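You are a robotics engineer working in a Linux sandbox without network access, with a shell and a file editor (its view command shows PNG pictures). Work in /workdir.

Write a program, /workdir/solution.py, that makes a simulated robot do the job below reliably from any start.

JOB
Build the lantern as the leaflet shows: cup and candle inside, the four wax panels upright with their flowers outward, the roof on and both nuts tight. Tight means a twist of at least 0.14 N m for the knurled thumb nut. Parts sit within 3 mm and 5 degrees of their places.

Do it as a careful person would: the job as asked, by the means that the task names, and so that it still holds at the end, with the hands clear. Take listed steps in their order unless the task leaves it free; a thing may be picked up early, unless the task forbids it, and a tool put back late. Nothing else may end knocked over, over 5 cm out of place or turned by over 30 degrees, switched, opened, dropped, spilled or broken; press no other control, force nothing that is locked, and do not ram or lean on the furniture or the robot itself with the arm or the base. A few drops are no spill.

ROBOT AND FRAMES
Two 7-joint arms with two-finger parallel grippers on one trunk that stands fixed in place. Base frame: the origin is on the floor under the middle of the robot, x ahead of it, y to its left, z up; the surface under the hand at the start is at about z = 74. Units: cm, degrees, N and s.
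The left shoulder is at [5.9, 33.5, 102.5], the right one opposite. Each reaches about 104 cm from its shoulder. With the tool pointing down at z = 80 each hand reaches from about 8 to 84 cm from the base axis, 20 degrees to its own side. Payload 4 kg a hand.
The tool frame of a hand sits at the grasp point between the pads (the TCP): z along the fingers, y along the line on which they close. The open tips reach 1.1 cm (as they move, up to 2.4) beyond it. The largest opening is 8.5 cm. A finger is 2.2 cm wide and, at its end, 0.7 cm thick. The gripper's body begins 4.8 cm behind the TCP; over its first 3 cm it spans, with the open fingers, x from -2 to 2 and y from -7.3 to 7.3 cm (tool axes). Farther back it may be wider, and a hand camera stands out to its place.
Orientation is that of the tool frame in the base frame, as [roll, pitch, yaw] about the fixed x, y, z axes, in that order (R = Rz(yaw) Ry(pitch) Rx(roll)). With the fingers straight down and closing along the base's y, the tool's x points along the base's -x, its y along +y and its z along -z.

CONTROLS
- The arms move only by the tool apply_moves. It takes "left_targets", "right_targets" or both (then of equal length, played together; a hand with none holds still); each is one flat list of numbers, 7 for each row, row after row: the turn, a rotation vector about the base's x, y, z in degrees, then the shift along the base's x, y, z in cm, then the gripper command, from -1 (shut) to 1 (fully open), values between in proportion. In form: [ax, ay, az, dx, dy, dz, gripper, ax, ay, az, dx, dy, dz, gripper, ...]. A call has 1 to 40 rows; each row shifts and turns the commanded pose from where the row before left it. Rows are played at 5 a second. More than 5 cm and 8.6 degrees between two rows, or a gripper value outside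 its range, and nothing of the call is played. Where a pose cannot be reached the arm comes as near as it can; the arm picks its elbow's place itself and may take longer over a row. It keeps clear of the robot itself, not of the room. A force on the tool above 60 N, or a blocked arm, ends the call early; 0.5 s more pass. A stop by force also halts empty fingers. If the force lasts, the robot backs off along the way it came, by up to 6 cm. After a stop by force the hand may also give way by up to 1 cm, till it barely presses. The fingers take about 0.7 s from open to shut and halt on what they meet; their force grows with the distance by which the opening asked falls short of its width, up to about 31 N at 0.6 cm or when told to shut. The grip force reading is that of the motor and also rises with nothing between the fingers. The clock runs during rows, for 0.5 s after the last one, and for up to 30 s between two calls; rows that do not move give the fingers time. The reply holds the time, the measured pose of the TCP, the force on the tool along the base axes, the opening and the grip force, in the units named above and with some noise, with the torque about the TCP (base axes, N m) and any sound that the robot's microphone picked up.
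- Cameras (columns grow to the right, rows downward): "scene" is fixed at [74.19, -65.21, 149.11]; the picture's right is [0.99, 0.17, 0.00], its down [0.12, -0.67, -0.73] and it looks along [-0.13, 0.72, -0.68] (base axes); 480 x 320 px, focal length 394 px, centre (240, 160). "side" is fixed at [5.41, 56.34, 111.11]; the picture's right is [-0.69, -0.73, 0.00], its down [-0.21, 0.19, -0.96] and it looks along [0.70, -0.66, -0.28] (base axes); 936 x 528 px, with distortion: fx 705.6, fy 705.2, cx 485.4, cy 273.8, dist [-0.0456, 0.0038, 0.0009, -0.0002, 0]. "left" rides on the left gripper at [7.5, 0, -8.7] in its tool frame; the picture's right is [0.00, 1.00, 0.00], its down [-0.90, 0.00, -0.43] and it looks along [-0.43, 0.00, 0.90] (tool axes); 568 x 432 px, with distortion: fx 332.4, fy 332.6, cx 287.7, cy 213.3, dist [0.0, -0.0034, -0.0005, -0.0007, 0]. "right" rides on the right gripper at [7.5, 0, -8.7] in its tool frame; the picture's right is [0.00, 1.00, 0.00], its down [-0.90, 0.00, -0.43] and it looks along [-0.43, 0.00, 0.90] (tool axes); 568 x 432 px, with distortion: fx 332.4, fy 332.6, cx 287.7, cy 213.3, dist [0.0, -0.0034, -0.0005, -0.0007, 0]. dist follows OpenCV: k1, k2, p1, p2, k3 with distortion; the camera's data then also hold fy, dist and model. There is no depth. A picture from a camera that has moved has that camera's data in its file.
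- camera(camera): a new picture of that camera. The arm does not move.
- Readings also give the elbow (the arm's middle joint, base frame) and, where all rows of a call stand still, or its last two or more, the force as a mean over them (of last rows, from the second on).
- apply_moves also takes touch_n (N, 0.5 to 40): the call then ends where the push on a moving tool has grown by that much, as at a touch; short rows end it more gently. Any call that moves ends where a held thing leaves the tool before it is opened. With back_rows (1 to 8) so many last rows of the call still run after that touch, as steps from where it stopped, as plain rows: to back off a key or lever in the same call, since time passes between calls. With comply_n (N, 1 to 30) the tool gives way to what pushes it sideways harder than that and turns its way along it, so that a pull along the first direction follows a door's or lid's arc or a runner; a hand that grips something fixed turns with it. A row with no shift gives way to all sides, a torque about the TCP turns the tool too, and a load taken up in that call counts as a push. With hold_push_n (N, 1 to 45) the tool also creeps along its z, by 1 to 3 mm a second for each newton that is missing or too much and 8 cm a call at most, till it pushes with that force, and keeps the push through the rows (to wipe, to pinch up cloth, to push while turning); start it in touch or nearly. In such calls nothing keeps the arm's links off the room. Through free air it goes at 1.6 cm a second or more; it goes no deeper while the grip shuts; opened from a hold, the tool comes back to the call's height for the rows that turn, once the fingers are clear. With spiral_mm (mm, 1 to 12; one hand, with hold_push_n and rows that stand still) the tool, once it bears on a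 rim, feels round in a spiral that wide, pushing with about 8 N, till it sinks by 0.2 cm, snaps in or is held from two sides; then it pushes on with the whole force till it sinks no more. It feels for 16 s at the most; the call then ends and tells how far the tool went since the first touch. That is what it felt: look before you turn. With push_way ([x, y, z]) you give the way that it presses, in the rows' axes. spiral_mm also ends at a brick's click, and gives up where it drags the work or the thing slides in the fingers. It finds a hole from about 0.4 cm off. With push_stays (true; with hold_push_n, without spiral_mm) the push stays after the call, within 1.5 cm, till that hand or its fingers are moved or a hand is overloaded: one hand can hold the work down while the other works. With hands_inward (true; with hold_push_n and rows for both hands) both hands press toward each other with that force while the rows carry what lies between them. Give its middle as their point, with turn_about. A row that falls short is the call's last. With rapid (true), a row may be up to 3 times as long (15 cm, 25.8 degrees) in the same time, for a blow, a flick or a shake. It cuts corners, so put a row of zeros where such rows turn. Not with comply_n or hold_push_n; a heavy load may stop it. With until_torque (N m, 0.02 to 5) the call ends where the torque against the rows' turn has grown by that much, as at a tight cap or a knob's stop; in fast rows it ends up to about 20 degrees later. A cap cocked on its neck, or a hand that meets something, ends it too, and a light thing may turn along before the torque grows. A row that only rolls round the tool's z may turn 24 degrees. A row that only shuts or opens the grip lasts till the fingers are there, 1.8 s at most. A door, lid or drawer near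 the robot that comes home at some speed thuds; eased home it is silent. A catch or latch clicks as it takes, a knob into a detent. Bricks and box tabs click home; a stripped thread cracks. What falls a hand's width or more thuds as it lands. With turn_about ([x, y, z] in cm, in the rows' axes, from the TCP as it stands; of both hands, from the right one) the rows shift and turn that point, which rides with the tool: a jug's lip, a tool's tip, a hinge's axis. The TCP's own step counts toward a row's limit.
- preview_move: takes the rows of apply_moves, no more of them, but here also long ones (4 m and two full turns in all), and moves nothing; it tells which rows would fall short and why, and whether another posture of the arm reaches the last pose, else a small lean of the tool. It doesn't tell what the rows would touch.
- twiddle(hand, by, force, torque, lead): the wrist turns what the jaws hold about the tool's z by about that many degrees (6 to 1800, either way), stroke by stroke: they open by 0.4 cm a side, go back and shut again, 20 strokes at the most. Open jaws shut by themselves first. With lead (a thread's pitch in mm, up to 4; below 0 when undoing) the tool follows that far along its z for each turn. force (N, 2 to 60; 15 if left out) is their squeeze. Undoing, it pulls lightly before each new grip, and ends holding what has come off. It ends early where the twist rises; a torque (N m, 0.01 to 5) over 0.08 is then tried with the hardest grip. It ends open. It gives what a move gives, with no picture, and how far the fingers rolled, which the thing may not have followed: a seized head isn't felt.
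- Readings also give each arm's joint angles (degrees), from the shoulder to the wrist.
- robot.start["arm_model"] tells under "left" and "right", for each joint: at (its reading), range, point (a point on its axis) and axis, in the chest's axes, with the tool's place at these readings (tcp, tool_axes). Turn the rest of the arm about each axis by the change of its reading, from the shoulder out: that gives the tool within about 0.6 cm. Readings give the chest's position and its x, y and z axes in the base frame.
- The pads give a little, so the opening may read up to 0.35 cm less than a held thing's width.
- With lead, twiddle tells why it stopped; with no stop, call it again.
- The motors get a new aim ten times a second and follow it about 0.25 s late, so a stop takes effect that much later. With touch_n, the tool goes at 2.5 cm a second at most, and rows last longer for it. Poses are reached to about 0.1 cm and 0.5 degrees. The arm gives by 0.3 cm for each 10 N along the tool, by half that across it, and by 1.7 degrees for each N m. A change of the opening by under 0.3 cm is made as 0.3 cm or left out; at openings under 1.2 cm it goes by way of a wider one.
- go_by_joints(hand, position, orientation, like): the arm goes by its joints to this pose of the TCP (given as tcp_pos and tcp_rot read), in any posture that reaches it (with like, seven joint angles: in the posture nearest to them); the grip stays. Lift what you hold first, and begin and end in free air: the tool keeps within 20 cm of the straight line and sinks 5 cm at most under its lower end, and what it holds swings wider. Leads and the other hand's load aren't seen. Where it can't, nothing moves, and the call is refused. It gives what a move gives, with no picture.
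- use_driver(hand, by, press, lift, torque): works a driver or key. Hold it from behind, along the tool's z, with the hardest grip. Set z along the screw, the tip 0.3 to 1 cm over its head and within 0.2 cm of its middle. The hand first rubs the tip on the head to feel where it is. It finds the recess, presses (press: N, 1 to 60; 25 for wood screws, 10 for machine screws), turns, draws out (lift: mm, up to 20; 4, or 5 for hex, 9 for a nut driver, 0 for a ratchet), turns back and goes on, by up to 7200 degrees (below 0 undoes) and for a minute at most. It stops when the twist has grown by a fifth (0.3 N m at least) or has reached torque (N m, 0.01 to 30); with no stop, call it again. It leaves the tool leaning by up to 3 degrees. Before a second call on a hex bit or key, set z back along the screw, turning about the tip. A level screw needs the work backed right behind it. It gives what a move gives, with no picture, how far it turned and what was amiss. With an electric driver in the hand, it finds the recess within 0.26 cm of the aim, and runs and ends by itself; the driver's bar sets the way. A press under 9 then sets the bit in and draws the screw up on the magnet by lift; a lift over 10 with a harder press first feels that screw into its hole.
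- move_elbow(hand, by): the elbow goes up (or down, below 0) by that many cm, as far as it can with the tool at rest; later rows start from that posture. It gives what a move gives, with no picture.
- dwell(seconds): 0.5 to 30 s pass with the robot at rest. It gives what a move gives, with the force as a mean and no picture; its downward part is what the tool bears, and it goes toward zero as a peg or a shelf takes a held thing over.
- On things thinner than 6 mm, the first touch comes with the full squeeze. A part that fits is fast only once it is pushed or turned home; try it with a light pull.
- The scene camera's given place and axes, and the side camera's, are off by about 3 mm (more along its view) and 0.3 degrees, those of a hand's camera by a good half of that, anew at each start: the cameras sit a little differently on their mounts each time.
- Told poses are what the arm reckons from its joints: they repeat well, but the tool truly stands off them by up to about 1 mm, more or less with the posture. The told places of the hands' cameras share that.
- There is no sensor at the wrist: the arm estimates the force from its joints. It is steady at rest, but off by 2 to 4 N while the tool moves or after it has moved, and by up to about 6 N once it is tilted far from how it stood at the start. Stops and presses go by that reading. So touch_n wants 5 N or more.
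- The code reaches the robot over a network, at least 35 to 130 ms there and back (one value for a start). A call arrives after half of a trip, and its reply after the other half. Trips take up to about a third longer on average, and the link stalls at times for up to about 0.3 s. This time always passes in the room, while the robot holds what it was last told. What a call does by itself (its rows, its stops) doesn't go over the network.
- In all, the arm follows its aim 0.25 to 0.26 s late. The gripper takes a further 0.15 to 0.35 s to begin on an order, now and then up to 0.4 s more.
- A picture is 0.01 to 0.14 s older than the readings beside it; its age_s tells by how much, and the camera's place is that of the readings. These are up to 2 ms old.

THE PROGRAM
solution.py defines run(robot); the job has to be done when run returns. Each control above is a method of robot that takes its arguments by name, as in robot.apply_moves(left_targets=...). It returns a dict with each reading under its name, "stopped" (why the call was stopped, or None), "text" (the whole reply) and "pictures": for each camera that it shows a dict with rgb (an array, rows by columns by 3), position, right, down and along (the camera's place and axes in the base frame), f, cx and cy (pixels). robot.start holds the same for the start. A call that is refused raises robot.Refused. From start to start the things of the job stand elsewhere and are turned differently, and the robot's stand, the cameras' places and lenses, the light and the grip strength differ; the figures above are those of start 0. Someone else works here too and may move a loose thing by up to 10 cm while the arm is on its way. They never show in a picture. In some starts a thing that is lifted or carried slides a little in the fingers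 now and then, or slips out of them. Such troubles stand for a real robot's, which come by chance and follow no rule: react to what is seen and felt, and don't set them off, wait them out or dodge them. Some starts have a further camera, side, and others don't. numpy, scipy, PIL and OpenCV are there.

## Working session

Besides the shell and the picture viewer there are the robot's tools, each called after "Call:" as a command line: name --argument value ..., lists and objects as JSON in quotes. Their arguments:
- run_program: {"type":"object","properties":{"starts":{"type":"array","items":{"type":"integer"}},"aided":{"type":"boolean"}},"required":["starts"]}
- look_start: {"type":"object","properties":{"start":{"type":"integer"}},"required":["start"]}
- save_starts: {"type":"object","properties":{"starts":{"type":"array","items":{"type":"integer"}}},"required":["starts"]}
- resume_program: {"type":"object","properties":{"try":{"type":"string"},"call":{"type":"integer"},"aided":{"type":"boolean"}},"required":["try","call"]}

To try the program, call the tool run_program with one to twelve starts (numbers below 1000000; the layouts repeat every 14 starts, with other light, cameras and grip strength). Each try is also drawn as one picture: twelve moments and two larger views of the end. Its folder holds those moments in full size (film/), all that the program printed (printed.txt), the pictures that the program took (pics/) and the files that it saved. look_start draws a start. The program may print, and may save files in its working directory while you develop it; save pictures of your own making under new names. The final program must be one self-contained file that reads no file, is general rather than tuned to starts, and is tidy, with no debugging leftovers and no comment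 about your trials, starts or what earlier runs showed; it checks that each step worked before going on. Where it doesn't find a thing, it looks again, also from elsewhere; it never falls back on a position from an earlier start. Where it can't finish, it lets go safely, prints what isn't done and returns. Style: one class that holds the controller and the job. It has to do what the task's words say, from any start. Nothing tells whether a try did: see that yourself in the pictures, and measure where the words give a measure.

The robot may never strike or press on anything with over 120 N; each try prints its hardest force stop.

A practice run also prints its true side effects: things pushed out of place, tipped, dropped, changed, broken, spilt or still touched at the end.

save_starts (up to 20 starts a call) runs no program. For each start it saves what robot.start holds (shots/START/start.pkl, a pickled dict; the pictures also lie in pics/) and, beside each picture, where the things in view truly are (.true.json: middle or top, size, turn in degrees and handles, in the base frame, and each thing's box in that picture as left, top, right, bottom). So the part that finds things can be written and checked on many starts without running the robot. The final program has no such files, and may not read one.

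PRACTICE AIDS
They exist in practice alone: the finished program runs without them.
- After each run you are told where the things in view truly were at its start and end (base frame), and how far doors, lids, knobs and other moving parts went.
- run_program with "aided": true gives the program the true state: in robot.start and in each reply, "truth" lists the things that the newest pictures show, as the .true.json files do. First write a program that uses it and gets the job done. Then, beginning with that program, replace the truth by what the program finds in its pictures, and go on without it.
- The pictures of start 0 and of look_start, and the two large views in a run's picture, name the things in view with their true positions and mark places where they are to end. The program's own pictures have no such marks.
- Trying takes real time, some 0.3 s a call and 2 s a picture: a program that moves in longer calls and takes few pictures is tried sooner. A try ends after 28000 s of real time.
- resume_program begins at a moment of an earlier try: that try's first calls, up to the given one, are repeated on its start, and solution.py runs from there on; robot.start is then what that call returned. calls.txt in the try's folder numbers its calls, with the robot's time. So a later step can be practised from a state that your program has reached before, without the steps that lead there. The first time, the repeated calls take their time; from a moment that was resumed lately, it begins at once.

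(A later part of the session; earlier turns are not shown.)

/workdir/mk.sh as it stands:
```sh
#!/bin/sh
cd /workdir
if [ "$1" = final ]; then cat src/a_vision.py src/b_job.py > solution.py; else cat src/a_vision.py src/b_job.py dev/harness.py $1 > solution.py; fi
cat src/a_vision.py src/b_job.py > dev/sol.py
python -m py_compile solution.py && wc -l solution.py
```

```bash
cd /workdir; sed -n 330,661p src/a_vision.py
```

```text
    balls += [(0, y + 1.3, tip - 4.7, 1.5), (0, min(y + 2.4, 5.6), tip - 6.3, 2.0), (0, 2.2, -6.6, 2.1),
              (0, 4.9, -8.3, 2.0), (5.5, 2.5, -17.5, 2.6)]
    balls += [(x, -y, z, radius) for x, y, z, radius in balls]
    balls += [(0, 0, -z, 4.6) for z in (11, 14.5, 18, 22)] + [(7.9, 0, -9.8, 2.2), (5, 0, -11.5, 1.8)]
    return np.array(balls + [(0, 0, -WRIST, 9.0)])


# ---------------------------------------------------------------- pictures

def ramp(value, low, high):
    return np.clip((value - low) / (high - low), 0, 1)


def tones(rgb):
    """Lightness, yellowness and redness, in which the stuffs differ whatever the shade."""
    log = np.log(np.maximum(rgb, 0) + 12)
    red, green, blue = np.moveaxis(log, -1, 0)
    return np.stack([log.mean(-1), np.minimum(red + green - 2 * blue, 1.0), np.minimum(2 * (red - green), 1.0)], -1)


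TONES = tones(COLOURS)


def balanced(rgb):
    """The picture scaled so that the table, its bluest wide area, has the usual colour."""
    rgb = rgb.astype(np.float32)
    pixels = cv2.blur(rgb, (5, 5))[::4, ::4].reshape(-1, 3)
    pixels = pixels[pixels[:, 2] > 0.6 * np.percentile(pixels[:, 2], 80)]
    blueness = (pixels[:, 2] - pixels[:, 0]) / (pixels[:, 2] + pixels[:, 0] + 1)
    table = np.median(pixels[blueness >= np.percentile(blueness, 65)], 0)
    return rgb * (COLOURS[TABLE] / np.maximum(table, 1))


def colour_maps(rgb):
    """For each colour name, how well each pixel fits it, from 0 to 1."""
    red, green, blue = np.moveaxis(cv2.GaussianBlur(rgb, (0, 0), 0.6), -1, 0)
    light = (red + green + blue) / COLOURS[TABLE].sum()
    warmth = (red - blue) / (red + blue + 20)
    yellow = (green - blue) / (green + blue + 20)
    free = ramp(light, 0.4, 0.52) * ramp(-warmth, 0.05, 0.1)
    warm, gold, dim = ramp(yellow, 0.06, 0.16), ramp(yellow, 0.24, 0.38), ramp(-light, -0.7, -0.52)
    pale = ramp(light, 0.6, 0.8) * ramp(warmth, -0.08, -0.03) * ramp(-warmth, -0.24, -0.17)
    return {'free': free, 'solid': 1 - free, 'warm': warm, 'pale': pale, 'not pale': 1 - pale, 'gold': gold,
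            'timber': np.maximum(warm, pale), 'blue': ramp(-warmth, 0.12, 0.165),
            'dark': dim * ramp(-warmth, -0.2, -0.1) * (1 - free),
            'red': ramp((red - green) / (red + green + 20), 0.15, 0.3) * ramp(-yellow, -0.08, 0.0)}


def make_view(picture, tool, mount, opening):
    """A hand camera's picture with its pose; mount corrects the camera's nominal place on the tool."""
    rgb = balanced(picture['rgb'])
    return Record(rgb=rgb, tones=tones(rgb), maps=None, screens=[], T=tool @ CAMERA @ mount, tool=tool,
                  opening=opening, focal=np.array([picture['f'], picture.get('fy', picture['f'])]),
                  centre=np.array([picture['cx'], picture['cy']]) - 0.5, lens=picture.get('dist', np.zeros(5)))


def altered(view, **changes):
    return Record(**{**vars(view), 'maps': None, **changes})


def hand_in(view):
    return moved(joined(pads_shape(view.opening), links_shape(view.opening)), view.tool)


def project(view, points):
    local = (points - view.T[:3, 3]) @ view.T[:3, :3]
    depth = np.maximum(local[..., 2], 1e-3)
    x, y = np.clip(local[..., 0] / depth, -3, 3), np.clip(local[..., 1] / depth, -3, 3)
    k1, k2, p1, p2 = view.lens[:4]
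    r2 = np.minimum(x * x + y * y, 2)
    scale = 1 + k1 * r2 + k2 * r2 * r2
    return np.stack([x * scale + 2 * p1 * x * y + p2 * (r2 + 2 * x * x),
                     y * scale + 2 * p2 * x * y + p1 * (r2 + 2 * y * y)], -1) * view.focal + view.centre


def sample(image, pixels):
    """The image's values at a two-dimensional array of pixel places; zero outside."""
    return cv2.remap(image, pixels.astype(np.float32), None, cv2.INTER_LINEAR)


def maps_of(view):
    """The view's colour maps, blanked where the hand or a screening shape hides the table; 'seen' marks the rest."""
    if view.maps is None:
        height, width = view.rgb.shape[:2]
        columns, rows = np.meshgrid(np.arange(2, width, 4), np.arange(2, height, 4))
        rays = np.c_[(np.c_[columns.ravel(), rows.ravel()] - view.centre) / view.focal, np.ones(rows.size)]
        ways = [cast(shape, view.T[:3, 3], put(view.T, rays))[0] for shape in (hand_in(view), *view.screens)]
        clear = np.isinf(ways).all(0).reshape(rows.shape)
        seen = cv2.erode(cv2.resize(clear.astype(np.float32), (width, height)), np.ones((9, 9), np.uint8))
        view.maps = {name: fits * seen for name, fits in colour_maps(view.rgb).items()}
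        view.maps['seen'] = seen
    return view.maps


def floor_grid(centre, span, step):
    """A square grid of points on the table."""
    axis = np.arange(-round(span / step), round(span / step) + 1) * step
    return np.stack(np.meshgrid(centre[0] + axis, centre[1] + axis, [TABLE_Z], indexing='ij'), -1)[:, :, 0]


def evidence(views, colour, points):
    """How well points fit a colour: free space needs one view that sees the table, a solid needs them all."""
    pixels = [project(view, points) for view in views]
    fits = np.array([sample(maps_of(view)[colour], at) for view, at in zip(views, pixels)])
    seen = np.sum([sample(maps_of(view)['seen'], at) for view, at in zip(views, pixels)], 0)
    unseen = np.maximum(1 - seen, 0)
    return (fits.max(0) if colour == 'free' else fits.sum(0) / np.maximum(seen, 1)) + 0.35 * unseen


def likeness(views, kind, T):
    """How well a thing's own colours show where it would be in this pose, from 0 to 1."""
    return min((evidence(views, colour, put(T, at_height(points, z))[None]).mean()
                for colour, z, points in KINDS[kind].probes if colour != 'free'), default=0.0)


def table_outline(views):
    """The lines (x, y, offset) that bound the largest stretch of blue table in the views."""
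    grid = floor_grid(WORK_MIDDLE, WORK_SPAN, 0.5)
    blue = cv2.blur(evidence(views, 'blue', grid), (3, 3)) > 0.55
    labels, _ = label(binary_opening(blue, np.ones((5, 5))))
    return ConvexHull(grid[labels == 1 + np.bincount(labels.ravel())[1:].argmax()][:, :2]).equations


def search(views, kind, centre, span, step=0.4, rest=pose()):
    """The likeliest places around a centre of a kind of thing that rests so, as (score, pose), the best first."""
    probes = [(colour, put(rest, at_height(points, z))) for colour, z, points in KINDS[kind].probes]
    border = int(max(norm(points[:, :2], axis=1).max() for _, points in probes) / step) + 2
    grid = floor_grid(centre, span + border * step, step)
    layers = [evidence(views, colour, grid + points[0, 2] * UP).astype(np.float32) for colour, points in probes]
    size = len(grid) - 2 * border
    best, best_yaw = np.zeros((size, size)), np.zeros((size, size))
    for yaw in np.arange(0, KINDS[kind].period or 1, 3 if kind == 'leaflet' else 5):
        score = 1.0
        for layer, (_, points) in zip(layers, probes):
            cells = np.round(put(pose(turn=yaw * UP), points)[:, :2] / step).astype(int) + border
            score = score * (0.02 + sum(layer[i:i + size, j:j + size] for i, j in cells) / len(cells))
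        best_yaw[score > best] = yaw
        best = np.maximum(best, score)
    best = cv2.GaussianBlur(best, (0, 0), 0.7) ** (1 / len(probes))
    places = grid[border:-border, border:-border]
    found = []
    for _ in range(5):
        cell = np.unravel_index(best.argmax(), best.shape)
        found.append((best[cell], pose(places[cell], best_yaw[cell] * UP) @ rest))
        best[norm(places - places[cell], axis=2) < max(2.0, 0.6 * KINDS[kind].radius)] = 0
    return found


def outline(view, shape, around):
    """Visible points on the shape's edges where two stuffs meet in the picture."""
    eye = view.T[:3, 3]
    start, end, normal_a, normal_b = shape.edges.transpose(1, 0, 2)
    front_a, front_b = np.sum((eye - start) * normal_a, 1) > 0, np.sum((eye - start) * normal_b, 1) > 0
    shown = (front_a != front_b) | (front_a & (np.sum(normal_a * normal_b, 1) < 0.7))
    start, end = start[shown], end[shown]
    lengths = norm(project(view, start) - project(view, end), axis=1)
    counts = np.clip(np.round(lengths / 3), lengths > 0.5, 100).astype(int)
    edge = np.repeat(np.arange(len(counts)), counts)
    share = (np.arange(len(edge)) - np.repeat(np.cumsum(counts) - counts, counts) + 0.5) / counts[edge]
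    points = start[edge] + (end - start)[edge] * share[:, None]
    across = np.cross((end - start)[edge], points - eye)
    across *= (norm(points - eye, axis=1) / norm(across, axis=1) / view.focal[0])[:, None]
    scene = joined(shape, *around)
    pixels = project(view, points)
    keep = np.all((pixels > 5) & (pixels < np.array(view.rgb.shape[1::-1]) - 6), 1)
    keep[keep] = cast(scene, eye, points[keep])[0] > 0.998
    points, across, pixels = points[keep], across[keep], pixels[keep]
    far_a, a, b, far_b = [cast(scene, eye, points + k * across)[1] for k in (-2.5, -0.05, 0.05, 2.5)]
    keep = (a == far_a) & (b == far_b) & (a != b) & (a != UNKNOWN) & (b != UNKNOWN)
    keep &= norm(TONES[a] - TONES[b], axis=1) > 0.6
    normals = project(view, points + across) - pixels
    normals /= norm(normals, axis=1)[:, None]
    return Record(points=points[keep], pixels=pixels[keep], normals=normals[keep],
                  contrast=(TONES[b] - TONES[a])[keep])


def find_edges(view, line, reach):
    """For each outline point the nearest fitting edge in the picture, and whether there is one."""
    if not len(line.points):
        return line.pixels, np.zeros(0, bool)
    pitch = 0.25
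    offsets = np.arange(-reach - 3, reach + 3.01, pitch)
    pixels = line.pixels[:, None] + offsets[:, None] * line.normals[:, None]
    index = np.arange(len(pixels))

    def slope(profiles, direction):
        along = np.einsum('ijk,ik->ij', profiles, direction) / (np.sum(direction ** 2, 1)[:, None] + 1e-6)
        return gaussian_filter1d(along, 0.7 / pitch, axis=1, order=1, mode='nearest') / pitch

    rough = slope(sample(view.tones, pixels), line.contrast)
    peaks = (rough >= np.roll(rough, 1, 1)) & (rough >= np.roll(rough, -1, 1)) & (np.abs(offsets) <= reach)
    strength = rough * peaks * (1 - 0.4 * (offsets / reach) ** 2)
    peak = np.clip(strength.argmax(1), 8, len(offsets) - 9)
    colours = sample(view.rgb, pixels)
    fine = slope(colours, colours[index, peak + 7] - colours[index, peak - 7])
    top = np.where(np.abs(offsets - offsets[peak, None]) <= 1, fine, -np.inf).argmax(1)
    before, at, after = fine[index, top - 1], fine[index, top], fine[index, top + 1]
    shift = offsets[top] + pitch * np.clip(0.5 * (before - after) / np.minimum(before - 2 * at + after, -1e-9), -1, 1)
    return line.pixels + shift[:, None] * line.normals, strength.max(1) > 0.06


def align(trace, slack, reaches):
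    """Finds the small motions (shift, turn) that lay outlines on the edges in their pictures.

    trace(*motions) lists (view, outline, locate), where locate(*other_motions) gives the outline's pixels.
    slack holds, for each motion, the expected sizes of its six components. Returns the motions as poses,
    the share of the outline that lies on edges, and the number of outline points.
    """
    def motions(x):
        return [pose(part[:3], part[3:]) for part in x.reshape(-1, 6)]

    slack = np.maximum(np.ravel(slack), 1e-4)
    x, units, support, count = np.zeros(len(slack)), np.eye(len(slack)), 0.0, 0
    for reach in reaches:
        marks = [(line, locate, *find_edges(view, line, reach)) for view, line, locate in trace(*motions(x))]
        count = sum(len(line.points) for line, *_ in marks)
        if count < 8:
            return motions(x), 0.0, count

        def misses(x):
            tried = motions(x)
            return np.concatenate([np.sum((locate(*tried) - edges) * line.normals, 1)[found]
                                   for line, locate, edges, found in marks])

        miss = misses(x)
        change = np.stack([(misses(x + 1e-3 * unit) - miss) / 1e-3 for unit in units], 1) * slack
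        for _ in range(4):
            weighted = change.T / (1 + (miss / (0.25 * reach)) ** 2) / max(0.25 * reach, 0.8) ** 2
            x = x - slack * np.linalg.solve(weighted @ change + units, weighted @ miss + x / slack)
            miss = misses(x)
        support = np.sum(np.exp(-miss ** 2 / 2)) / count
    return motions(x), support, count


def fit(views, shape, T, slack, around=(), pivot=None, reaches=(12, 6, 3, 2)):
    """Refines a shape's pose. slack is in the axes of pivot (the pose itself if left out)."""
    pivot = T if pivot is None else pivot
    local = inv(pivot) @ T

    def trace(motion):
        for view in views:
            line = outline(view, moved(shape, pivot @ motion @ local), [hand_in(view), *around])
            points = put(inv(pivot @ motion), line.points)
            yield view, line, lambda other, v=view, p=points: project(v, put(pivot @ other, p))

    (motion,), support, count = align(trace, [slack], reaches)
    return Record(T=pivot @ motion @ local, support=support, count=count)


def best_fit(views, shape, starts, slack, around, pivot=None):
    matches = [fit(views, shape, T, slack, around, pivot) for T in starts]
    return max(matches, key=lambda match: match.support * min(match.count, 30))


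def fit_propped(views, shape, T, around):
    """The fit of a flat thing near this pose that rests with one edge on something low."""
    level = pose((*T[:2, 3], TABLE_Z), bearing(T[:3, 0]) * UP)
    starts = [level @ pose(0.8 * UP, 8 * toward(angle)) for angle in range(0, 360, 45)]
    return best_fit(views, shape, starts, (0.7, 0.7, 0.5, 4, 4, 3), around)


def fit_posture(views, kind, place, around):
    """Whether a part near this place stands or how it has fallen, as its kind and its fit."""
    ranked = []
    for posture in (kind, *FALLEN[kind]):
        shape, period = KINDS[posture].shape, KINDS[posture].period
        for yaw in range(0, period or 1, 30):
            match = fit(views, shape, pose(place, yaw * UP), (1, 1, 0, 0, 0, 15 * (period > 0)), around)
            mark = likeness(views, posture, match.T) if posture != kind else 0
            ranked.append((match.support + max(mark - 0.3, 0), posture, match))
    return max(ranked, key=itemgetter(0))[1:]


def fit_mount(views, shape, T, slack, around=()):
    """How a camera truly sits on its hand, from views of a shape whose own pose has this slack."""
    def trace(mount, motion):
        for view in views:
            line = outline(altered(view, T=view.T @ mount), moved(shape, T @ motion), [hand_in(view), *around])
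            points = put(inv(T @ motion), line.points)
            yield view, line, lambda a, b, v=view, p=points: project(v, put(v.T @ inv(a) @ inv(v.T) @ T @ b, p))

    (mount, motion), support, _ = align(trace, [(0.2, 0.2, 0.3, 0.25, 0.25, 0.25), slack], (14, 8, 4, 2, 2))
    return Record(mount=mount, T=T @ motion, support=support)


def panel_slide(view, T):
    """How far a held panel is below this pose. Seen edge-on, it ends at the first step in colour past the pads."""
    corners = put(inv(view.tool) @ T, [(x, 0, PANEL_HEIGHT) for x in (-PANEL_HALF, PANEL_HALF)])
    x, _, depth = min(corners, key=itemgetter(0))
    depths = tip_reach(view.opening) - np.arange(0.6, 3.3, 0.02)
    strip = np.stack(np.meshgrid(x, np.linspace(-0.15, 0.15, 9), depths), -1)[:, 0]
    profile = tones(sample(view.rgb, project(view, put(view.tool, strip))).mean(0)) * [0.5, 3, 0.5]
    steps = norm(gaussian_filter1d(profile, 4.5, 0, 1, mode='nearest'), axis=1)
    clear = np.flatnonzero(steps > 0.028)
    return depths[clear[0] + steps[clear[0]:clear[0] + 20].argmax()] - depth if len(clear) else 0.0


def flower_share(views, T, side, around):
    """How much of a panel's face (side is -1 or 1 along its y) is coloured, and how many pixels show it."""
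    xs, zs = np.meshgrid(np.linspace(-2.8, 2.8, 15), np.linspace(3.6, 6.2, 8))
    points = put(T, np.c_[xs.ravel(), np.full(xs.size, 0.26 * side), zs.ravel()])
    coloured = area = 0.0
    for view in views:
        eye = view.T[:3, 3]
        rays = eye - points
        facing = side * rays @ T[:3, 1] / norm(rays, axis=1)
        pixels = project(view, points)[None]
        shown = (facing > 0.2) & (sample(maps_of(view)['seen'], pixels)[0] > 0.9)
        shown &= cast(joined(*around), eye, points)[0] > 0.99
        weight = shown * 0.15 * facing * (view.focal[0] / norm(rays, axis=1)) ** 2
        red, green, blue = np.log(sample(view.rgb, pixels)[0] + 12).T
        coloured += weight @ ((red - green > 0.2) | (blue - green > 0.15))
        area += weight.sum()
    return coloured / max(area, 1), area


def head_down(views, T, around):
    """Whether a panel's blossoms show at the end that this pose takes for its foot."""
    def blossoms(T):
        return max(share * (area > 100) for share, area in (flower_share(views, T, side, around) for side in (-1, 1)))

    return bool(blossoms(T @ ON_HEAD) > max(blossoms(T), 0.08))


def spot_contrast(view, points, inner, outer):
    """For each point of a level face, how much the colour within inner differs from the ring at outer."""
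    def colours(radius):
        ring = points[:, None] + at_height(circle(radius, count=8), 0)
        return sample(view.rgb, project(view, ring))

    seen = sample(maps_of(view)['seen'], project(view, points)[None])[0] > 0.9
    return seen * norm(colours(inner).mean(1) - np.median(colours(outer), 1), axis=1)
```

Call:
run_program --starts '[4]' --aided true

```text
start 4: the program ran to its end; ended at 906 s after 473 calls; force stops 0; side effects: none; picture: runs/049_start4/film.png
truly, at the start (base frame, cm): lantern frame middle [66.9, 6.8, 79.0], turned 128.0 degrees; candle cup middle [66.1, -8.4, 75.1], turned 90.0 degrees; votive candle middle [74.9, -3.0, 76.7], turned 21.0 degrees; flower wax panel middle [46.4, 14.0, 78.2], turned -48.0 degrees; flower wax panel middle [50.0, 17.3, 78.2], turned -48.0 degrees; flower wax panel middle [53.5, 20.5, 78.2], turned -48.0 degrees; flower wax panel middle [57.1, 23.7, 78.2], turned -48.0 degrees; lantern roof middle [91.1, -4.8, 76.3], turned 160.0 degrees; knurled thumb nut middle [72.1, -22.2, 74.8], turned 72.0 degrees; knurled thumb nut middle [54.2, 5.1, 74.8], turned 155.0 degrees; slotted panel block middle [51.8, 18.9, 75.0], turned -48.0 degrees
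truly, at the end (base frame, cm): lantern frame middle [63.0, 10.4, 79.0], turned 128.0 degrees; candle cup middle [63.0, 10.4, 76.0], turned 82.0 degrees; votive candle middle [63.0, 10.3, 77.8], turned 29.0 degrees; flower wax panel middle [59.6, 7.6, 79.0], turned -52.0 degrees; flower wax panel middle [65.7, 7.0, 79.0], turned 38.0 degrees; flower wax panel middle [60.3, 13.8, 79.0], turned -142.0 degrees; flower wax panel middle [66.4, 13.1, 79.0], turned 128.0 degrees; lantern roof middle [91.1, -4.8, 76.3], turned 160.0 degrees; knurled thumb nut middle [72.1, -22.2, 74.8], turned 72.0 degrees; knurled thumb nut middle [54.2, 5.1, 74.8], turned 155.0 degrees; slotted panel block middle [51.4, 18.6, 75.0], turned -48.0 degrees
Setback: flip on purpose.
The lantern is built.
```

```bash
cd /workdir; ./mk.sh final; cp solution.py dev/final_v12.py; cp src/a_vision.py dev/a_v12.py; cp src/b_job.py dev/b_v12.py; awk 'length>120' solution.py | wc -l; python -m pyflakes solution.py 2>&1 | head; cd dev; timeout 300 python mock.py 2>&1 | tail -16 | cut -c1-160
```

```text
1703 solution.py
0
python3.13: No module named pyflakes
0 ok 2.0 frame:l ->[61  7]l2 cup:r s1 candle:r s1 p1:l s0 p4:l s0 p2:l s0 p3:l s1 roof:r ->[ 70 -15]l2 roof:r s2 n1:l s0 n2:r ->[67 -7]l2 n2:r s0 {}
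1 ok 2.1 frame:l ->[58  0]l2 cup:r s0 candle:r ->[ 69 -13]l2 candle:r s0 p1:l s0 p2:r s0 p3:l s1 p4:l s0 roof:r ->[ 69 -13]l3 roof:r s0 n2:l s0 n1:r ->[ 71 -20]
2 ok 1.8 cup:l s0 candle:r s0 p1:l s0 p2:l s0 p3:l s0 p4:l s1 roof:r ->[68 -9]l2 roof:r s0 n1:l s0 n2:l ->[65  6]l2 n2:l s0 {}
3 ok 2.0 frame:r ->[59  0]l2 cup:r s0 candle:l ->[68  8]l2 candle:l s0 p1:l s0 p2:l s0 p3:l s1 p4:l s0 roof:r ->[ 70 -14]l2 roof:r s0 n2:l s0 n1:l s1 {}
4 ok 2.2 frame:l ->[63 10]l2 cup:r ->[60 -5]l2 cup:l s0 candle:r ->[61 -4]l2 candle:l s0 p1:l s0 p2:l s0 p3:l s2 p4:l s0 roof:r ->[58 -7]l2 roof:l s0 n2:l s0 n1
5 ok 1.1 cup:r ->[ 70 -16]l2 cup:r s0 candle:r ->[ 69 -12]l2 candle:r s0 p2:l s0 p1:l s0 p3:r s0 p4:r s0 roof:r s0 n1:r s0 n2:r s1 {}
6 ok 0.9 cup:r s0 candle:r s0 p1:l s0 p2:l s0 p3:l s0 p4:l s0 roof:r ->[ 69 -12]l2 roof:r s1 n2:r s0 n1:r s2 {}
7 ok 1.8 frame:l ->[66 13]l2 cup:l s0 candle:l s0 p4:l s0 p1:l s0 p2:l s0 p3:l s2 roof:r ->[59 -4]l3 roof:l s0 n1:l ->[72 24]l2 n1:l s0 n2:r ->[64 -1]l2 n2:l s0
8 ok 1.7 frame:l ->[58  1]l2 cup:l s0 candle:r s0 p2:l s0 p1:l s0 p3:l s0 p4:l s0 roof:r ->[ 70 -14]l2 roof:r s0 n1:l s0 n2:l s1 {}
9 ok 2.3 frame:r ->[44 -7]l2 cup:r s0 candle:l s0 p1:l s0 p2:r s0 p3:l s0 p4:l s0 roof:r ->[ 70 -15]l2 roof:r s0 n1:r s0 n2:r s0 {}
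10 ok 1.6 frame:l ->[65 12]l2 cup:l s0 candle:r ->[59 -7]l2 candle:l s0 p1:l s0 p2:l s0 p3:l s2 p4:l s0 roof:r ->[60 -5]l2 roof:l s0 n1:l s0 n2:r ->[64  0]l2 n2
11 ok 1.3 frame:l ->[61  4]l2 cup:r ->[ 69 -15]l2 cup:r s0 candle:r s0 p3:l s0 p4:r s0 p1:l s0 p2:l s1 roof:r s1 n2:r s0 n1:l s0 {}
12 ok 1.7 frame:l ->[61  4]l2 cup:r ->[ 72 -24]l2 cup:r s0 candle:l s0 p1:l s0 p2:l s0 p3:l s0 p4:l s1 roof:l ->[70 16]l2 roof:l s0 n1:r s0 n2:r ->[57 -9]l2 n2:
13 ok 1.1 cup:r ->[67 -7]l2 cup:r s0 candle:r s0 p1:r s0 p2:r s0 p3:r s0 p4:r s0 roof:r s0 n2:l s0 n1:l ->[61  4]l2 n1:r s0 {}
```

Call:
run_program --starts '[340,341,342,343,344,345,346,347,348,349,350,351]'

```text
start 340: the program ran to its end; ended at 882 s after 318 calls; force stops 0; side effects: none; picture: runs/050_start340/film.png
truly, at the start (base frame, cm): lantern frame middle [66.9, 6.8, 79.0], turned 128.0 degrees; candle cup middle [66.1, -8.4, 75.1], turned 90.0 degrees; votive candle middle [74.9, -3.0, 76.7], turned 21.0 degrees; flower wax panel middle [46.4, 14.0, 78.2], turned -48.0 degrees; flower wax panel middle [50.0, 17.3, 78.2], turned -48.0 degrees; flower wax panel middle [53.5, 20.5, 78.2], turned -48.0 degrees; flower wax panel middle [57.1, 23.7, 78.2], turned -48.0 degrees; lantern roof middle [91.1, -4.8, 76.3], turned 160.0 degrees; knurled thumb nut middle [72.1, -22.2, 74.8], turned 72.0 degrees; knurled thumb nut middle [54.2, 5.1, 74.8], turned 155.0 degrees; slotted panel block middle [51.8, 18.9, 75.0], turned -48.0 degrees
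truly, at the end (base frame, cm): lantern frame middle [64.1, 9.4, 79.0], turned 129.0 degrees; candle cup middle [64.2, 9.4, 76.0], turned 99.0 degrees; votive candle middle [64.2, 9.3, 77.8], turned 29.0 degrees; flower wax panel middle [61.4, 12.8, 79.0], turned -141.0 degrees; flower wax panel middle [67.6, 12.0, 79.0], turned 128.0 degrees; flower wax panel middle [60.7, 6.7, 79.0], turned -52.0 degrees; flower wax panel middle [66.9, 5.9, 79.0], turned 39.0 degrees; lantern roof middle [64.2, 9.4, 85.0], turned 129.0 degrees; knurled thumb nut middle [70.6, 8.6, 83.8], turned 40.0 degrees; knurled thumb nut middle [57.6, 10.1, 83.8], turned 31.0 degrees; slotted panel block middle [51.7, 18.9, 75.0], turned -48.0 degrees
The lantern is built.

start 341: the program ran to its end; ended at 772 s after 265 calls; force stops 0; side effects: none; picture: runs/050_start341/film.png
truly, at the start (base frame, cm): lantern frame middle [58.8, -5.4, 79.0], turned 166.0 degrees; candle cup middle [74.8, -13.4, 75.1], turned -21.0 degrees; votive candle middle [81.3, -10.0, 76.7], turned 125.0 degrees; flower wax panel middle [42.1, 5.1, 78.2], turned -62.0 degrees; flower wax panel middle [46.4, 7.4, 78.2], turned -62.0 degrees; flower wax panel middle [50.6, 9.6, 78.2], turned -62.0 degrees; flower wax panel middle [54.9, 11.8, 78.2], turned -62.0 degrees; lantern roof middle [70.9, -33.4, 76.3], turned -38.0 degrees; knurled thumb nut middle [57.7, -21.9, 74.8], turned 84.0 degrees; knurled thumb nut middle [36.5, -2.3, 74.8], turned 171.0 degrees; slotted panel block middle [48.5, 8.5, 75.0], turned -62.0 degrees; lantern leaflet middle [86.3, 10.6, 87.3], turned -41.0 degrees
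truly, at the end (base frame, cm): lantern frame middle [58.7, -5.4, 79.0], turned 166.0 degrees; candle cup middle [58.8, -5.4, 76.0], turned -50.0 degrees; votive candle middle [58.9, -5.3, 77.8], turned 97.0 degrees; flower wax panel middle [54.4, -4.3, 79.0], turned -104.0 degrees; flower wax panel middle [59.8, -1.1, 79.0], turned 166.0 degrees; flower wax panel middle [57.6, -9.7, 79.0], turned -14.0 degrees; flower wax panel middle [63.0, -6.5, 79.0], turned 75.0 degrees; lantern roof middle [58.7, -5.4, 85.0], turned -14.0 degrees; knurled thumb nut middle [53.1, -8.7, 83.8], turned 14.0 degrees; knurled thumb nut middle [64.3, -2.1, 83.8], turned 89.0 degrees; slotted panel block middle [48.7, 8.6, 75.0], turned -61.0 degrees
The lantern is built.

start 342: the program ran to its end; ended at 927 s after 331 calls; force stops 0; side effects: none; picture: runs/050_start342/film.png
truly, at the start (base frame, cm): lantern frame middle [59.8, 3.0, 79.0], turned -142.0 degrees; candle cup middle [70.6, -33.9, 75.1], turned 144.0 degrees; votive candle middle [55.1, -9.6, 76.7], turned 21.0 degrees; flower wax panel middle [46.4, 7.8, 78.2], turned -37.0 degrees; flower wax panel middle [49.3, 11.7, 78.2], turned -37.0 degrees; flower wax panel middle [52.2, 15.5, 78.2], turned -37.0 degrees; flower wax panel middle [55.0, 19.4, 78.2], turned -37.0 degrees; lantern roof middle [74.1, -11.3, 76.3], turned -90.0 degrees; knurled thumb nut middle [52.6, -15.1, 74.8], turned -120.0 degrees; knurled thumb nut middle [66.5, -23.7, 74.8], turned -75.0 degrees; slotted panel block middle [50.7, 13.6, 75.0], turned -37.0 degrees; lantern leaflet middle [78.9, 19.3, 87.3], turned -45.0 degrees
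truly, at the end (base frame, cm): lantern frame middle [59.8, 3.0, 79.0], turned -142.0 degrees; candle cup middle [59.8, 3.0, 76.0], turned -178.0 degrees; votive candle middle [59.9, 3.0, 77.8], turned 30.0 degrees; flower wax panel middle [57.1, 6.4, 79.0], turned -142.0 degrees; flower wax panel middle [63.2, 5.7, 79.0], turned 128.0 degrees; flower wax panel middle [62.5, -0.5, 79.0], turned 38.0 degrees; flower wax panel middle [56.4, 0.2, 79.0], turned -52.0 degrees; lantern roof middle [59.8, 2.9, 85.0], turned -142.0 degrees; knurled thumb nut middle [60.5, 9.4, 83.8], turned 150.0 degrees; knurled thumb nut middle [59.0, -3.5, 83.8], turned -73.0 degrees; slotted panel block middle [50.7, 13.5, 75.0], turned -37.0 degrees; lantern leaflet middle [78.9, 19.3, 87.3], turned -45.0 degrees
Setback: the nut 2 slipped out of the fingers.
The lantern is built.

start 343: the program ran to its end; ended at 1286 s after 504 calls; force stops 0; side effects: none; picture: runs/050_start343/film.png
truly, at the start (base frame, cm): lantern frame middle [73.3, 15.5, 79.0], turned 173.0 degrees; candle cup middle [61.2, -9.4, 75.1], turned 131.0 degrees; votive candle middle [56.1, 6.5, 76.7], turned 137.0 degrees; flower wax panel middle [47.2, 15.6, 78.2], turned -55.0 degrees; flower wax panel middle [51.1, 18.4, 78.2], turned -55.0 degrees; flower wax panel middle [55.1, 21.2, 78.2], turned -55.0 degrees; flower wax panel middle [59.0, 23.9, 78.2], turned -55.0 degrees; lantern roof middle [86.8, -3.5, 76.3], turned -44.0 degrees; knurled thumb nut middle [92.3, 4.7, 74.8], turned -58.0 degrees; knurled thumb nut middle [69.5, -4.5, 74.8], turned 137.0 degrees; slotted panel block middle [53.1, 19.8, 75.0], turned -55.0 degrees; lantern leaflet middle [94.0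, 29.1, 87.3], turned -49.0 degrees
truly, at the end (base frame, cm): lantern frame middle [64.8, 11.6, 79.0], turned -143.0 degrees; candle cup middle [64.8, 11.5, 76.0], turned 124.0 degrees; votive candle middle [64.8, 11.5, 77.8], turned 54.0 degrees; flower wax panel middle [61.2, 8.9, 79.0], turned -53.0 degrees; flower wax panel middle [62.1, 15.0, 79.0], turned -143.0 degrees; flower wax panel middle [68.2, 14.2, 79.0], turned 127.0 degrees; flower wax panel middle [67.4, 8.0, 79.0], turned 37.0 degrees; lantern roof middle [64.8, 11.6, 85.0], turned 37.0 degrees; knurled thumb nut middle [65.6, 18.0, 83.8], turned -167.0 degrees; knurled thumb nut middle [63.9, 5.1, 83.8], turned 121.0 degrees; slotted panel block middle [53.0, 19.6, 75.0], turned -55.0 degrees
Setback: the panel 3 slipped out of the fingers.
Setback: the toppled panel 4 is no longer where it was.
Setback: the panel 2 slipped out of the fingers.
Setback: the panel 2 slipped out of the fingers.
The lantern is built.

start 344: the program ran to its end; ended at 1317 s after 531 calls; force stops 0; side effects: none; picture: runs/050_start344/film.png
truly, at the start (base frame, cm): lantern frame middle [66.2, 1.8, 79.0], turned 83.0 degrees; candle cup middle [41.9, 6.2, 75.1], turned 57.0 degrees; votive candle middle [72.1, -22.9, 76.7], turned -30.0 degrees; flower wax panel middle [45.3, 15.9, 78.2], turned -43.0 degrees; flower wax panel middle [48.5, 19.4, 78.2], turned -43.0 degrees; flower wax panel middle [51.8, 22.9, 78.2], turned -43.0 degrees; flower wax panel middle [55.1, 26.4, 78.2], turned -43.0 degrees; lantern roof middle [84.1, -4.1, 76.3], turned -153.0 degrees; knurled thumb nut middle [71.8, 13.5, 74.8], turned -114.0 degrees; knurled thumb nut middle [60.6, 12.0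, 74.8], turned 73.0 degrees; slotted panel block middle [50.2, 21.2, 75.0], turned -43.0 degrees
truly, at the end (base frame, cm): lantern frame middle [57.6, 0.9, 79.0], turned 82.0 degrees; candle cup middle [57.7, 0.9, 76.0], turned 125.0 degrees; votive candle middle [57.7, 1.0, 77.8], turned -52.0 degrees; flower wax panel middle [53.3, 1.5, 79.0], turned -98.0 degrees; flower wax panel middle [62.0, 0.3, 79.0], turned 82.0 degrees; flower wax panel middle [58.3, 5.2, 79.0], turned 172.0 degrees; flower wax panel middle [57.0, -3.4, 79.0], turned -8.0 degrees; lantern roof middle [57.7, 1.0, 85.0], turned -98.0 degrees; knurled thumb nut middle [61.6, -4.3, 83.8], turned -84.0 degrees; knurled thumb nut middle [53.7, 6.1, 83.8], turned -22.0 degrees; slotted panel block middle [50.2, 21.2, 75.0], turned -43.0 degrees
Setback: the nut 1 slipped out of the fingers.
Setback: the toppled nut 2 slipped out of the fingers.
Setback: the nut 2 slipped out of the fingers.
The lantern is built.

start 345: the program ran to its end; ended at 775 s after 267 calls; force stops 0; side effects: none; picture: runs/050_start345/film.png
truly, at the start (base frame, cm): lantern frame middle [61.0, -22.5, 79.0], turned -133.0 degrees; candle cup middle [59.9, -6.6, 75.1], turned 62.0 degrees; votive candle middle [63.1, 6.4, 76.7], turned 1.0 degrees; flower wax panel middle [39.1, 11.1, 78.2], turned -73.0 degrees; flower wax panel middle [43.7, 12.5, 78.2], turned -73.0 degrees; flower wax panel middle [48.3, 13.9, 78.2], turned -73.0 degrees; flower wax panel middle [52.9, 15.2, 78.2], turned -73.0 degrees; lantern roof middle [74.9, -14.0, 76.3], turned -110.0 degrees; knurled thumb nut middle [64.9, -0.4, 74.8], turned 128.0 degrees; knurled thumb nut middle [54.4, -3.7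, 74.8], turned 168.0 degrees; slotted panel block middle [46.0, 13.2, 75.0], turned -73.0 degrees; lantern leaflet middle [80.1, 18.0, 87.3], turned -39.0 degrees
truly, at the end (base frame, cm): lantern frame middle [43.3, -6.8, 79.0], turned -133.0 degrees; candle cup middle [43.4, -6.8, 76.0], turned 110.0 degrees; votive candle middle [43.3, -6.9, 77.8], turned -12.0 degrees; flower wax panel middle [46.3, -3.6, 79.0], turned 137.0 degrees; flower wax panel middle [40.1, -3.8, 79.0], turned -133.0 degrees; flower wax panel middle [46.6, -9.8, 79.0], turned 47.0 degrees; flower wax panel middle [40.4, -10.1, 79.0], turned -43.0 degrees; lantern roof middle [43.3, -6.8, 85.0], turned -133.0 degrees; knurled thumb nut middle [43.1, -0.3, 83.8], turned 118.0 degrees; knurled thumb nut middle [43.6, -13.3, 83.8], turned 164.0 degrees; slotted panel block middle [46.0, 13.2, 75.0], turned -73.0 degrees; lantern leaflet middle [80.1, 18.0, 87.3], turned -39.0 degrees
The lantern is built.

start 346: the program ran to its end; ended at 926 s after 356 calls; force stops 0; side effects: none; picture: runs/050_start346/film.png
truly, at the start (base frame, cm): lantern frame middle [69.5, 10.2, 79.0], turned -56.0 degrees; candle cup middle [63.2, -0.3, 75.1], turned 58.0 degrees; votive candle middle [72.3, -19.8, 76.7], turned -61.0 degrees; flower wax panel middle [51.7, 19.2, 78.2], turned -58.0 degrees; flower wax panel middle [55.8, 21.8, 78.2], turned -58.0 degrees; flower wax panel middle [59.8, 24.3, 78.2], turned -58.0 degrees; flower wax panel middle [63.9, 26.9, 78.2], turned -58.0 degrees; lantern roof middle [87.9, -5.8, 76.3], turned -56.0 degrees; knurled thumb nut middle [49.1, 1.6, 74.8], turned -13.0 degrees; knurled thumb nut middle [81.3, 4.2,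 74.8], turned -36.0 degrees; slotted panel block middle [57.8, 23.0, 75.0], turned -58.0 degrees
truly, at the end (base frame, cm): lantern frame middle [64.0, 12.4, 79.0], turned -55.0 degrees; candle cup middle [64.0, 12.4, 76.0], turned 47.0 degrees; votive candle middle [64.0, 12.4, 77.8], turned -85.0 degrees; flower wax panel middle [60.4, 9.9, 79.0], turned -56.0 degrees; flower wax panel middle [67.5, 14.9, 79.0], turned 124.0 degrees; flower wax panel middle [66.4, 8.7, 79.0], turned 35.0 degrees; flower wax panel middle [61.5, 16.0, 79.0], turned -145.0 degrees; lantern roof middle [64.0, 12.3, 85.0], turned -56.0 degrees; knurled thumb nut middle [57.6, 13.6, 83.8], turned -68.0 degrees; knurled thumb nut middle [70.3, 11.2, 83.8], turned -28.0 degrees; slotted panel block middle [57.8, 23.0, 75.0], turned -58.0 degrees
Setback: the panel 3 slipped out of the fingers.
Setback: the panel 1 slipped out of the fingers.
Setback: the roof slipped out of the fingers.
The lantern is built.

start 347: the program ran to its end; ended at 775 s after 263 calls; force stops 0; side effects: none; picture: runs/050_start347/film.png
truly, at the start (base frame, cm): lantern frame middle [67.7, 5.3, 79.0], turned -129.0 degrees; candle cup middle [80.1, -8.3, 75.1], turned 64.0 degrees; votive candle middle [57.6, -13.8, 76.7], turned 85.0 degrees; flower wax panel middle [40.2, -1.7, 78.2], turned -36.0 degrees; flower wax panel middle [43.0, 2.2, 78.2], turned -36.0 degrees; flower wax panel middle [45.9, 6.0, 78.2], turned -36.0 degrees; flower wax panel middle [48.7, 9.9, 78.2], turned -36.0 degrees; lantern roof middle [72.3, -28.7, 76.3], turned -138.0 degrees; knurled thumb nut middle [56.6, -6.3, 74.8], turned 98.0 degrees; knurled thumb nut middle [69.2, -8.1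, 74.8], turned -153.0 degrees; lantern leaflet middle [77.1, 25.7, 87.3], turned -51.0 degrees; slotted panel block middle [44.5, 4.1, 75.0], turned -36.0 degrees
truly, at the end (base frame, cm): lantern frame middle [60.8, 4.1, 79.0], turned -115.0 degrees; candle cup middle [60.9, 4.1, 76.0], turned 84.0 degrees; votive candle middle [60.9, 4.1, 77.8], turned 131.0 degrees; flower wax panel middle [62.7, 8.1, 79.0], turned 155.0 degrees; flower wax panel middle [64.8, 2.2, 79.0], turned 65.0 degrees; flower wax panel middle [59.0, 0.1, 79.0], turned -25.0 degrees; flower wax panel middle [56.8, 5.9, 79.0], turned -115.0 degrees; lantern roof middle [60.8, 4.2, 85.0], turned -115.0 degrees; knurled thumb nut middle [58.6, 10.2, 83.8], turned 154.0 degrees; knurled thumb nut middle [63.1, -2.0, 83.8], turned -87.0 degrees; lantern leaflet middle [77.1, 25.7, 87.3], turned -51.0 degrees; slotted panel block middle [44.5, 4.1, 75.0], turned -36.0 degrees
The lantern is built.

start 348: the program ran to its end; ended at 887 s after 315 calls; force stops 0; side effects: none; picture: runs/050_start348/film.png
truly, at the start (base frame, cm): lantern frame middle [70.5, 1.1, 79.0], turned 30.0 degrees; candle cup middle [86.8, -17.9, 75.1], turned -159.0 degrees; votive candle middle [55.2, -7.3, 76.7], turned -57.0 degrees; flower wax panel middle [50.6, 13.1, 78.2], turned -36.0 degrees; flower wax panel middle [53.4, 17.0, 78.2], turned -36.0 degrees; flower wax panel middle [56.3, 20.8, 78.2], turned -36.0 degrees; flower wax panel middle [59.1, 24.7, 78.2], turned -36.0 degrees; lantern roof middle [90.3, -4.4, 76.3], turned -28.0 degrees; knurled thumb nut middle [56.6, -13.4, 74.8], turned 119.0 degrees; knurled thumb nut middle [71.9, -15.5, 74.8], turned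 112.0 degrees; slotted panel block middle [54.8, 18.9, 75.0], turned -36.0 degrees
truly, at the end (base frame, cm): lantern frame middle [60.9, 4.2, 79.0], turned 45.0 degrees; candle cup middle [60.9, 4.2, 76.0], turned -144.0 degrees; votive candle middle [61.0, 4.2, 77.8], turned 3.0 degrees; flower wax panel middle [57.8, 1.1, 79.0], turned -45.0 degrees; flower wax panel middle [64.1, 7.2, 79.0], turned 135.0 degrees; flower wax panel middle [64.0, 1.0, 79.0], turned 45.0 degrees; flower wax panel middle [57.9, 7.3, 79.0], turned -135.0 degrees; lantern roof middle [60.9, 4.2, 85.0], turned 44.0 degrees; knurled thumb nut middle [60.9, -2.3, 83.8], turned 122.0 degrees; knurled thumb nut middle [60.9, 10.7, 83.8], turned 163.0 degrees; slotted panel block middle [54.8, 18.9, 75.0], turned -36.0 degrees; lantern leaflet middle [81.4, 30.2, 87.3], turned -51.0 degrees
Setback: the nut 2 is no longer where it was.
The lantern is built.

start 349: the program ran to its end; ended at 788 s after 276 calls; force stops 0; side effects: none; picture: runs/050_start349/film.png
truly, at the start (base frame, cm): lantern frame middle [56.1, -13.9, 79.0], turned 39.0 degrees; candle cup middle [72.4, -7.3, 75.1], turned 3.0 degrees; votive candle middle [61.3, -1.6, 76.7], turned 10.0 degrees; flower wax panel middle [40.0, 3.4, 78.2], turned -56.0 degrees; flower wax panel middle [44.0, 6.0, 78.2], turned -56.0 degrees; flower wax panel middle [48.0, 8.7, 78.2], turned -56.0 degrees; flower wax panel middle [52.0, 11.4, 78.2], turned -56.0 degrees; lantern roof middle [74.1, -21.6, 76.3], turned 131.0 degrees; knurled thumb nut middle [70.9, 12.7, 74.8], turned -162.0 degrees; knurled thumb nut middle [48.6, 25.9, 74.8], turned 2.0 degrees; slotted panel block middle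 [46.0, 7.4, 75.0], turned -56.0 degrees
truly, at the end (base frame, cm): lantern frame middle [56.0, -13.8, 79.0], turned 39.0 degrees; candle cup middle [56.1, -13.8, 76.0], turned 23.0 degrees; votive candle middle [56.1, -13.7, 77.8], turned 20.0 degrees; flower wax panel middle [58.8, -17.2, 79.0], turned 39.0 degrees; flower wax panel middle [52.6, -16.5, 79.0], turned -51.0 degrees; flower wax panel middle [53.3, -10.4, 79.0], turned -141.0 degrees; flower wax panel middle [59.5, -11.0, 79.0], turned 129.0 degrees; lantern roof middle [56.1, -13.8, 85.0], turned 39.0 degrees; knurled thumb nut middle [55.3, -20.3, 83.8], turned 156.0 degrees; knurled thumb nut middle [56.7, -7.3, 83.8], turned -62.0 degrees; slotted panel block middle [46.0, 7.3, 75.0], turned -56.0 degrees; lantern leaflet middle [82.6, 24.5, 87.3], turned -50.0 degrees
Setback: the cup is no longer where it was.
The lantern is built.

start 350: the program ran to its end; ended at 872 s after 305 calls; force stops 0; side effects: none; picture: runs/050_start350/film.png
truly, at the start (base frame, cm): lantern frame middle [67.8, 8.7, 79.0], turned -160.0 degrees; candle cup middle [64.6, -17.5, 75.1], turned 61.0 degrees; votive candle middle [71.1, -21.2, 76.7], turned -114.0 degrees; flower wax panel middle [51.1, 16.0, 78.2], turned -40.0 degrees; flower wax panel middle [54.1, 19.6, 78.2], turned -40.0 degrees; flower wax panel middle [57.2, 23.3, 78.2], turned -40.0 degrees; flower wax panel middle [60.3, 27.0, 78.2], turned -40.0 degrees; lantern roof middle [83.4, -9.5, 76.3], turned -53.0 degrees; knurled thumb nut middle [59.7, -4.6, 74.8], turned 74.0 degrees; knurled thumb nut middle [79.6, 0.6, 74.8], turned -45.0 degrees; slotted panel block middle [55.7, 21.5, 75.0], turned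 -40.0 degrees; lantern leaflet middle [80.9, 29.8, 87.3], turned -40.0 degrees
truly, at the end (base frame, cm): lantern frame middle [60.6, 6.6, 79.0], turned -132.0 degrees; candle cup middle [60.6, 6.6, 76.0], turned 109.0 degrees; votive candle middle [60.6, 6.7, 77.8], turned -80.0 degrees; flower wax panel middle [57.7, 3.3, 79.0], turned -42.0 degrees; flower wax panel middle [63.8, 3.6, 79.0], turned 48.0 degrees; flower wax panel middle [57.3, 9.5, 79.0], turned -132.0 degrees; flower wax panel middle [63.4, 9.8, 79.0], turned 138.0 degrees; lantern roof middle [60.7, 6.6, 85.0], turned -132.0 degrees; knurled thumb nut middle [60.2, 13.0, 83.8], turned 75.0 degrees; knurled thumb nut middle [61.0, 0.1, 83.8], turned 13.0 degrees; slotted panel block middle [55.7, 21.5, 75.0], turned -40.0 degrees; lantern leaflet middle [80.9, 29.8, 87.3], turned -40.0 degrees
The lantern is built.

start 351: the program ran to its end; ended at 896 s after 297 calls; force stops 0; side effects: none; picture: runs/050_start351/film.png
truly, at the start (base frame, cm): lantern frame middle [70.0, 4.1, 79.0], turned 109.0 degrees; candle cup middle [67.8, -17.2, 75.1], turned -165.0 degrees; votive candle middle [73.5, -12.5, 76.7], turned -127.0 degrees; flower wax panel middle [45.8, 6.6, 78.2], turned -37.0 degrees; flower wax panel middle [48.7, 10.5, 78.2], turned -37.0 degrees; flower wax panel middle [51.6, 14.3, 78.2], turned -37.0 degrees; flower wax panel middle [54.5, 18.1, 78.2], turned -37.0 degrees; lantern roof middle [88.5, -16.5, 76.3], turned 117.0 degrees; knurled thumb nut middle [76.2, -20.4, 74.8], turned -16.0 degrees; knurled thumb nut middle [51.5, -10.4, 74.8], turned -89.0 degrees; slotted panel block middle [50.2, 12.4, 75.0], turned -37.0 degrees
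truly, at the end (base frame, cm): lantern frame middle [57.8, -1.5, 79.0], turned 137.0 degrees; candle cup middle [57.8, -1.4, 76.0], turned -133.0 degrees; votive candle middle [57.9, -1.4, 77.8], turned -95.0 degrees; flower wax panel middle [61.1, -4.5, 79.0], turned 47.0 degrees; flower wax panel middle [54.6, 1.5, 79.0], turned -133.0 degrees; flower wax panel middle [60.8, 1.8, 79.0], turned 137.0 degrees; flower wax panel middle [54.9, -4.7, 79.0], turned -43.0 degrees; lantern roof middle [57.8, -1.4, 85.0], turned 137.0 degrees; knurled thumb nut middle [64.3, -1.2, 83.8], turned -5.0 degrees; knurled thumb nut middle [51.3, -1.7, 83.8], turned -51.0 degrees; slotted panel block middle [50.1, 12.4, 75.0], turned -37.0 degrees
The lantern is built.
```

```bash
cd /workdir; cmp solution.py dev/final_v12.py && echo same; ls runs/050_start343; ls runs/050_start343/film; cat runs/050_start343/printed.txt | head; cat dev/summ.py | head -40
```

```text
same
calls.txt
film
film.png
pics
printed.txt
solution.py
00_0s.png
01_38s.png
02_83s.png
03_123s.png
04_179s.png
05_255s.png
06_401s.png
07_556s.png
08_732s.png
09_902s.png
10_1147s.png
11_1286s.png
Setback: the panel 3 slipped out of the fingers.
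Setback: the toppled panel 4 is no longer where it was.
Setback: the panel 2 slipped out of the fingers.
Setback: the panel 2 slipped out of the fingers.
The lantern is built.
import sys,glob,re
for d in sorted(sum([glob.glob(f'/workdir/runs/{a}*') for a in sys.argv[1:]],[])):
    L=open(d+'/log.txt').read().split('\n'); out=[]; cur=None; low=[]
    for i,l in enumerate(L):
        if l.startswith('  > seat'): cur=[prev,0,None]; out.append(cur)
        if l.startswith('  > pick'): prev=l.split()[3][:4]+l.split()[2][0].upper()
        if l.startswith('  > shift'): out.append(['SHIFT-'+l.split()[2][:4],-1,None])
        if l.startswith('  > survey'): out.append(['SURVEY',-1,None]); cur=None
        if l.startswith('  > let_go') or l.startswith('  > tighten'): cur=None
        if cur and 'VIEW' in l: cur[1]+=1
        m=re.search(r'L<\[ *\S+ +\S+ +(\S+) *\]',l)
        if cur and m: cur[2]=m.group(1)
        m=re.search(r'fit (\w+) sup (\S+) n (\d+)',l)
        if m and float(m.group(2))<0.6 and not any('VIEW' not in q and 'fit' not in q for q in []): low.append(f'{m.group(1)[:4]}{m.group(2)}')
        if l.startswith('  ! ') and not L[i-1].startswith('  ! '): out.append(['!!'+l[4:70],-1,None])
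        if 'heard' in l: out.append(['HEARD'+l.split('heard:')[1][:12],-1,None])
    print(d.split('/')[-1],' '.join(a+(f'x{n}' if n>1 else '')+(f'@{z[1:]}' if z else '') for a,n,z in out),'| low:',*low[:12])
```

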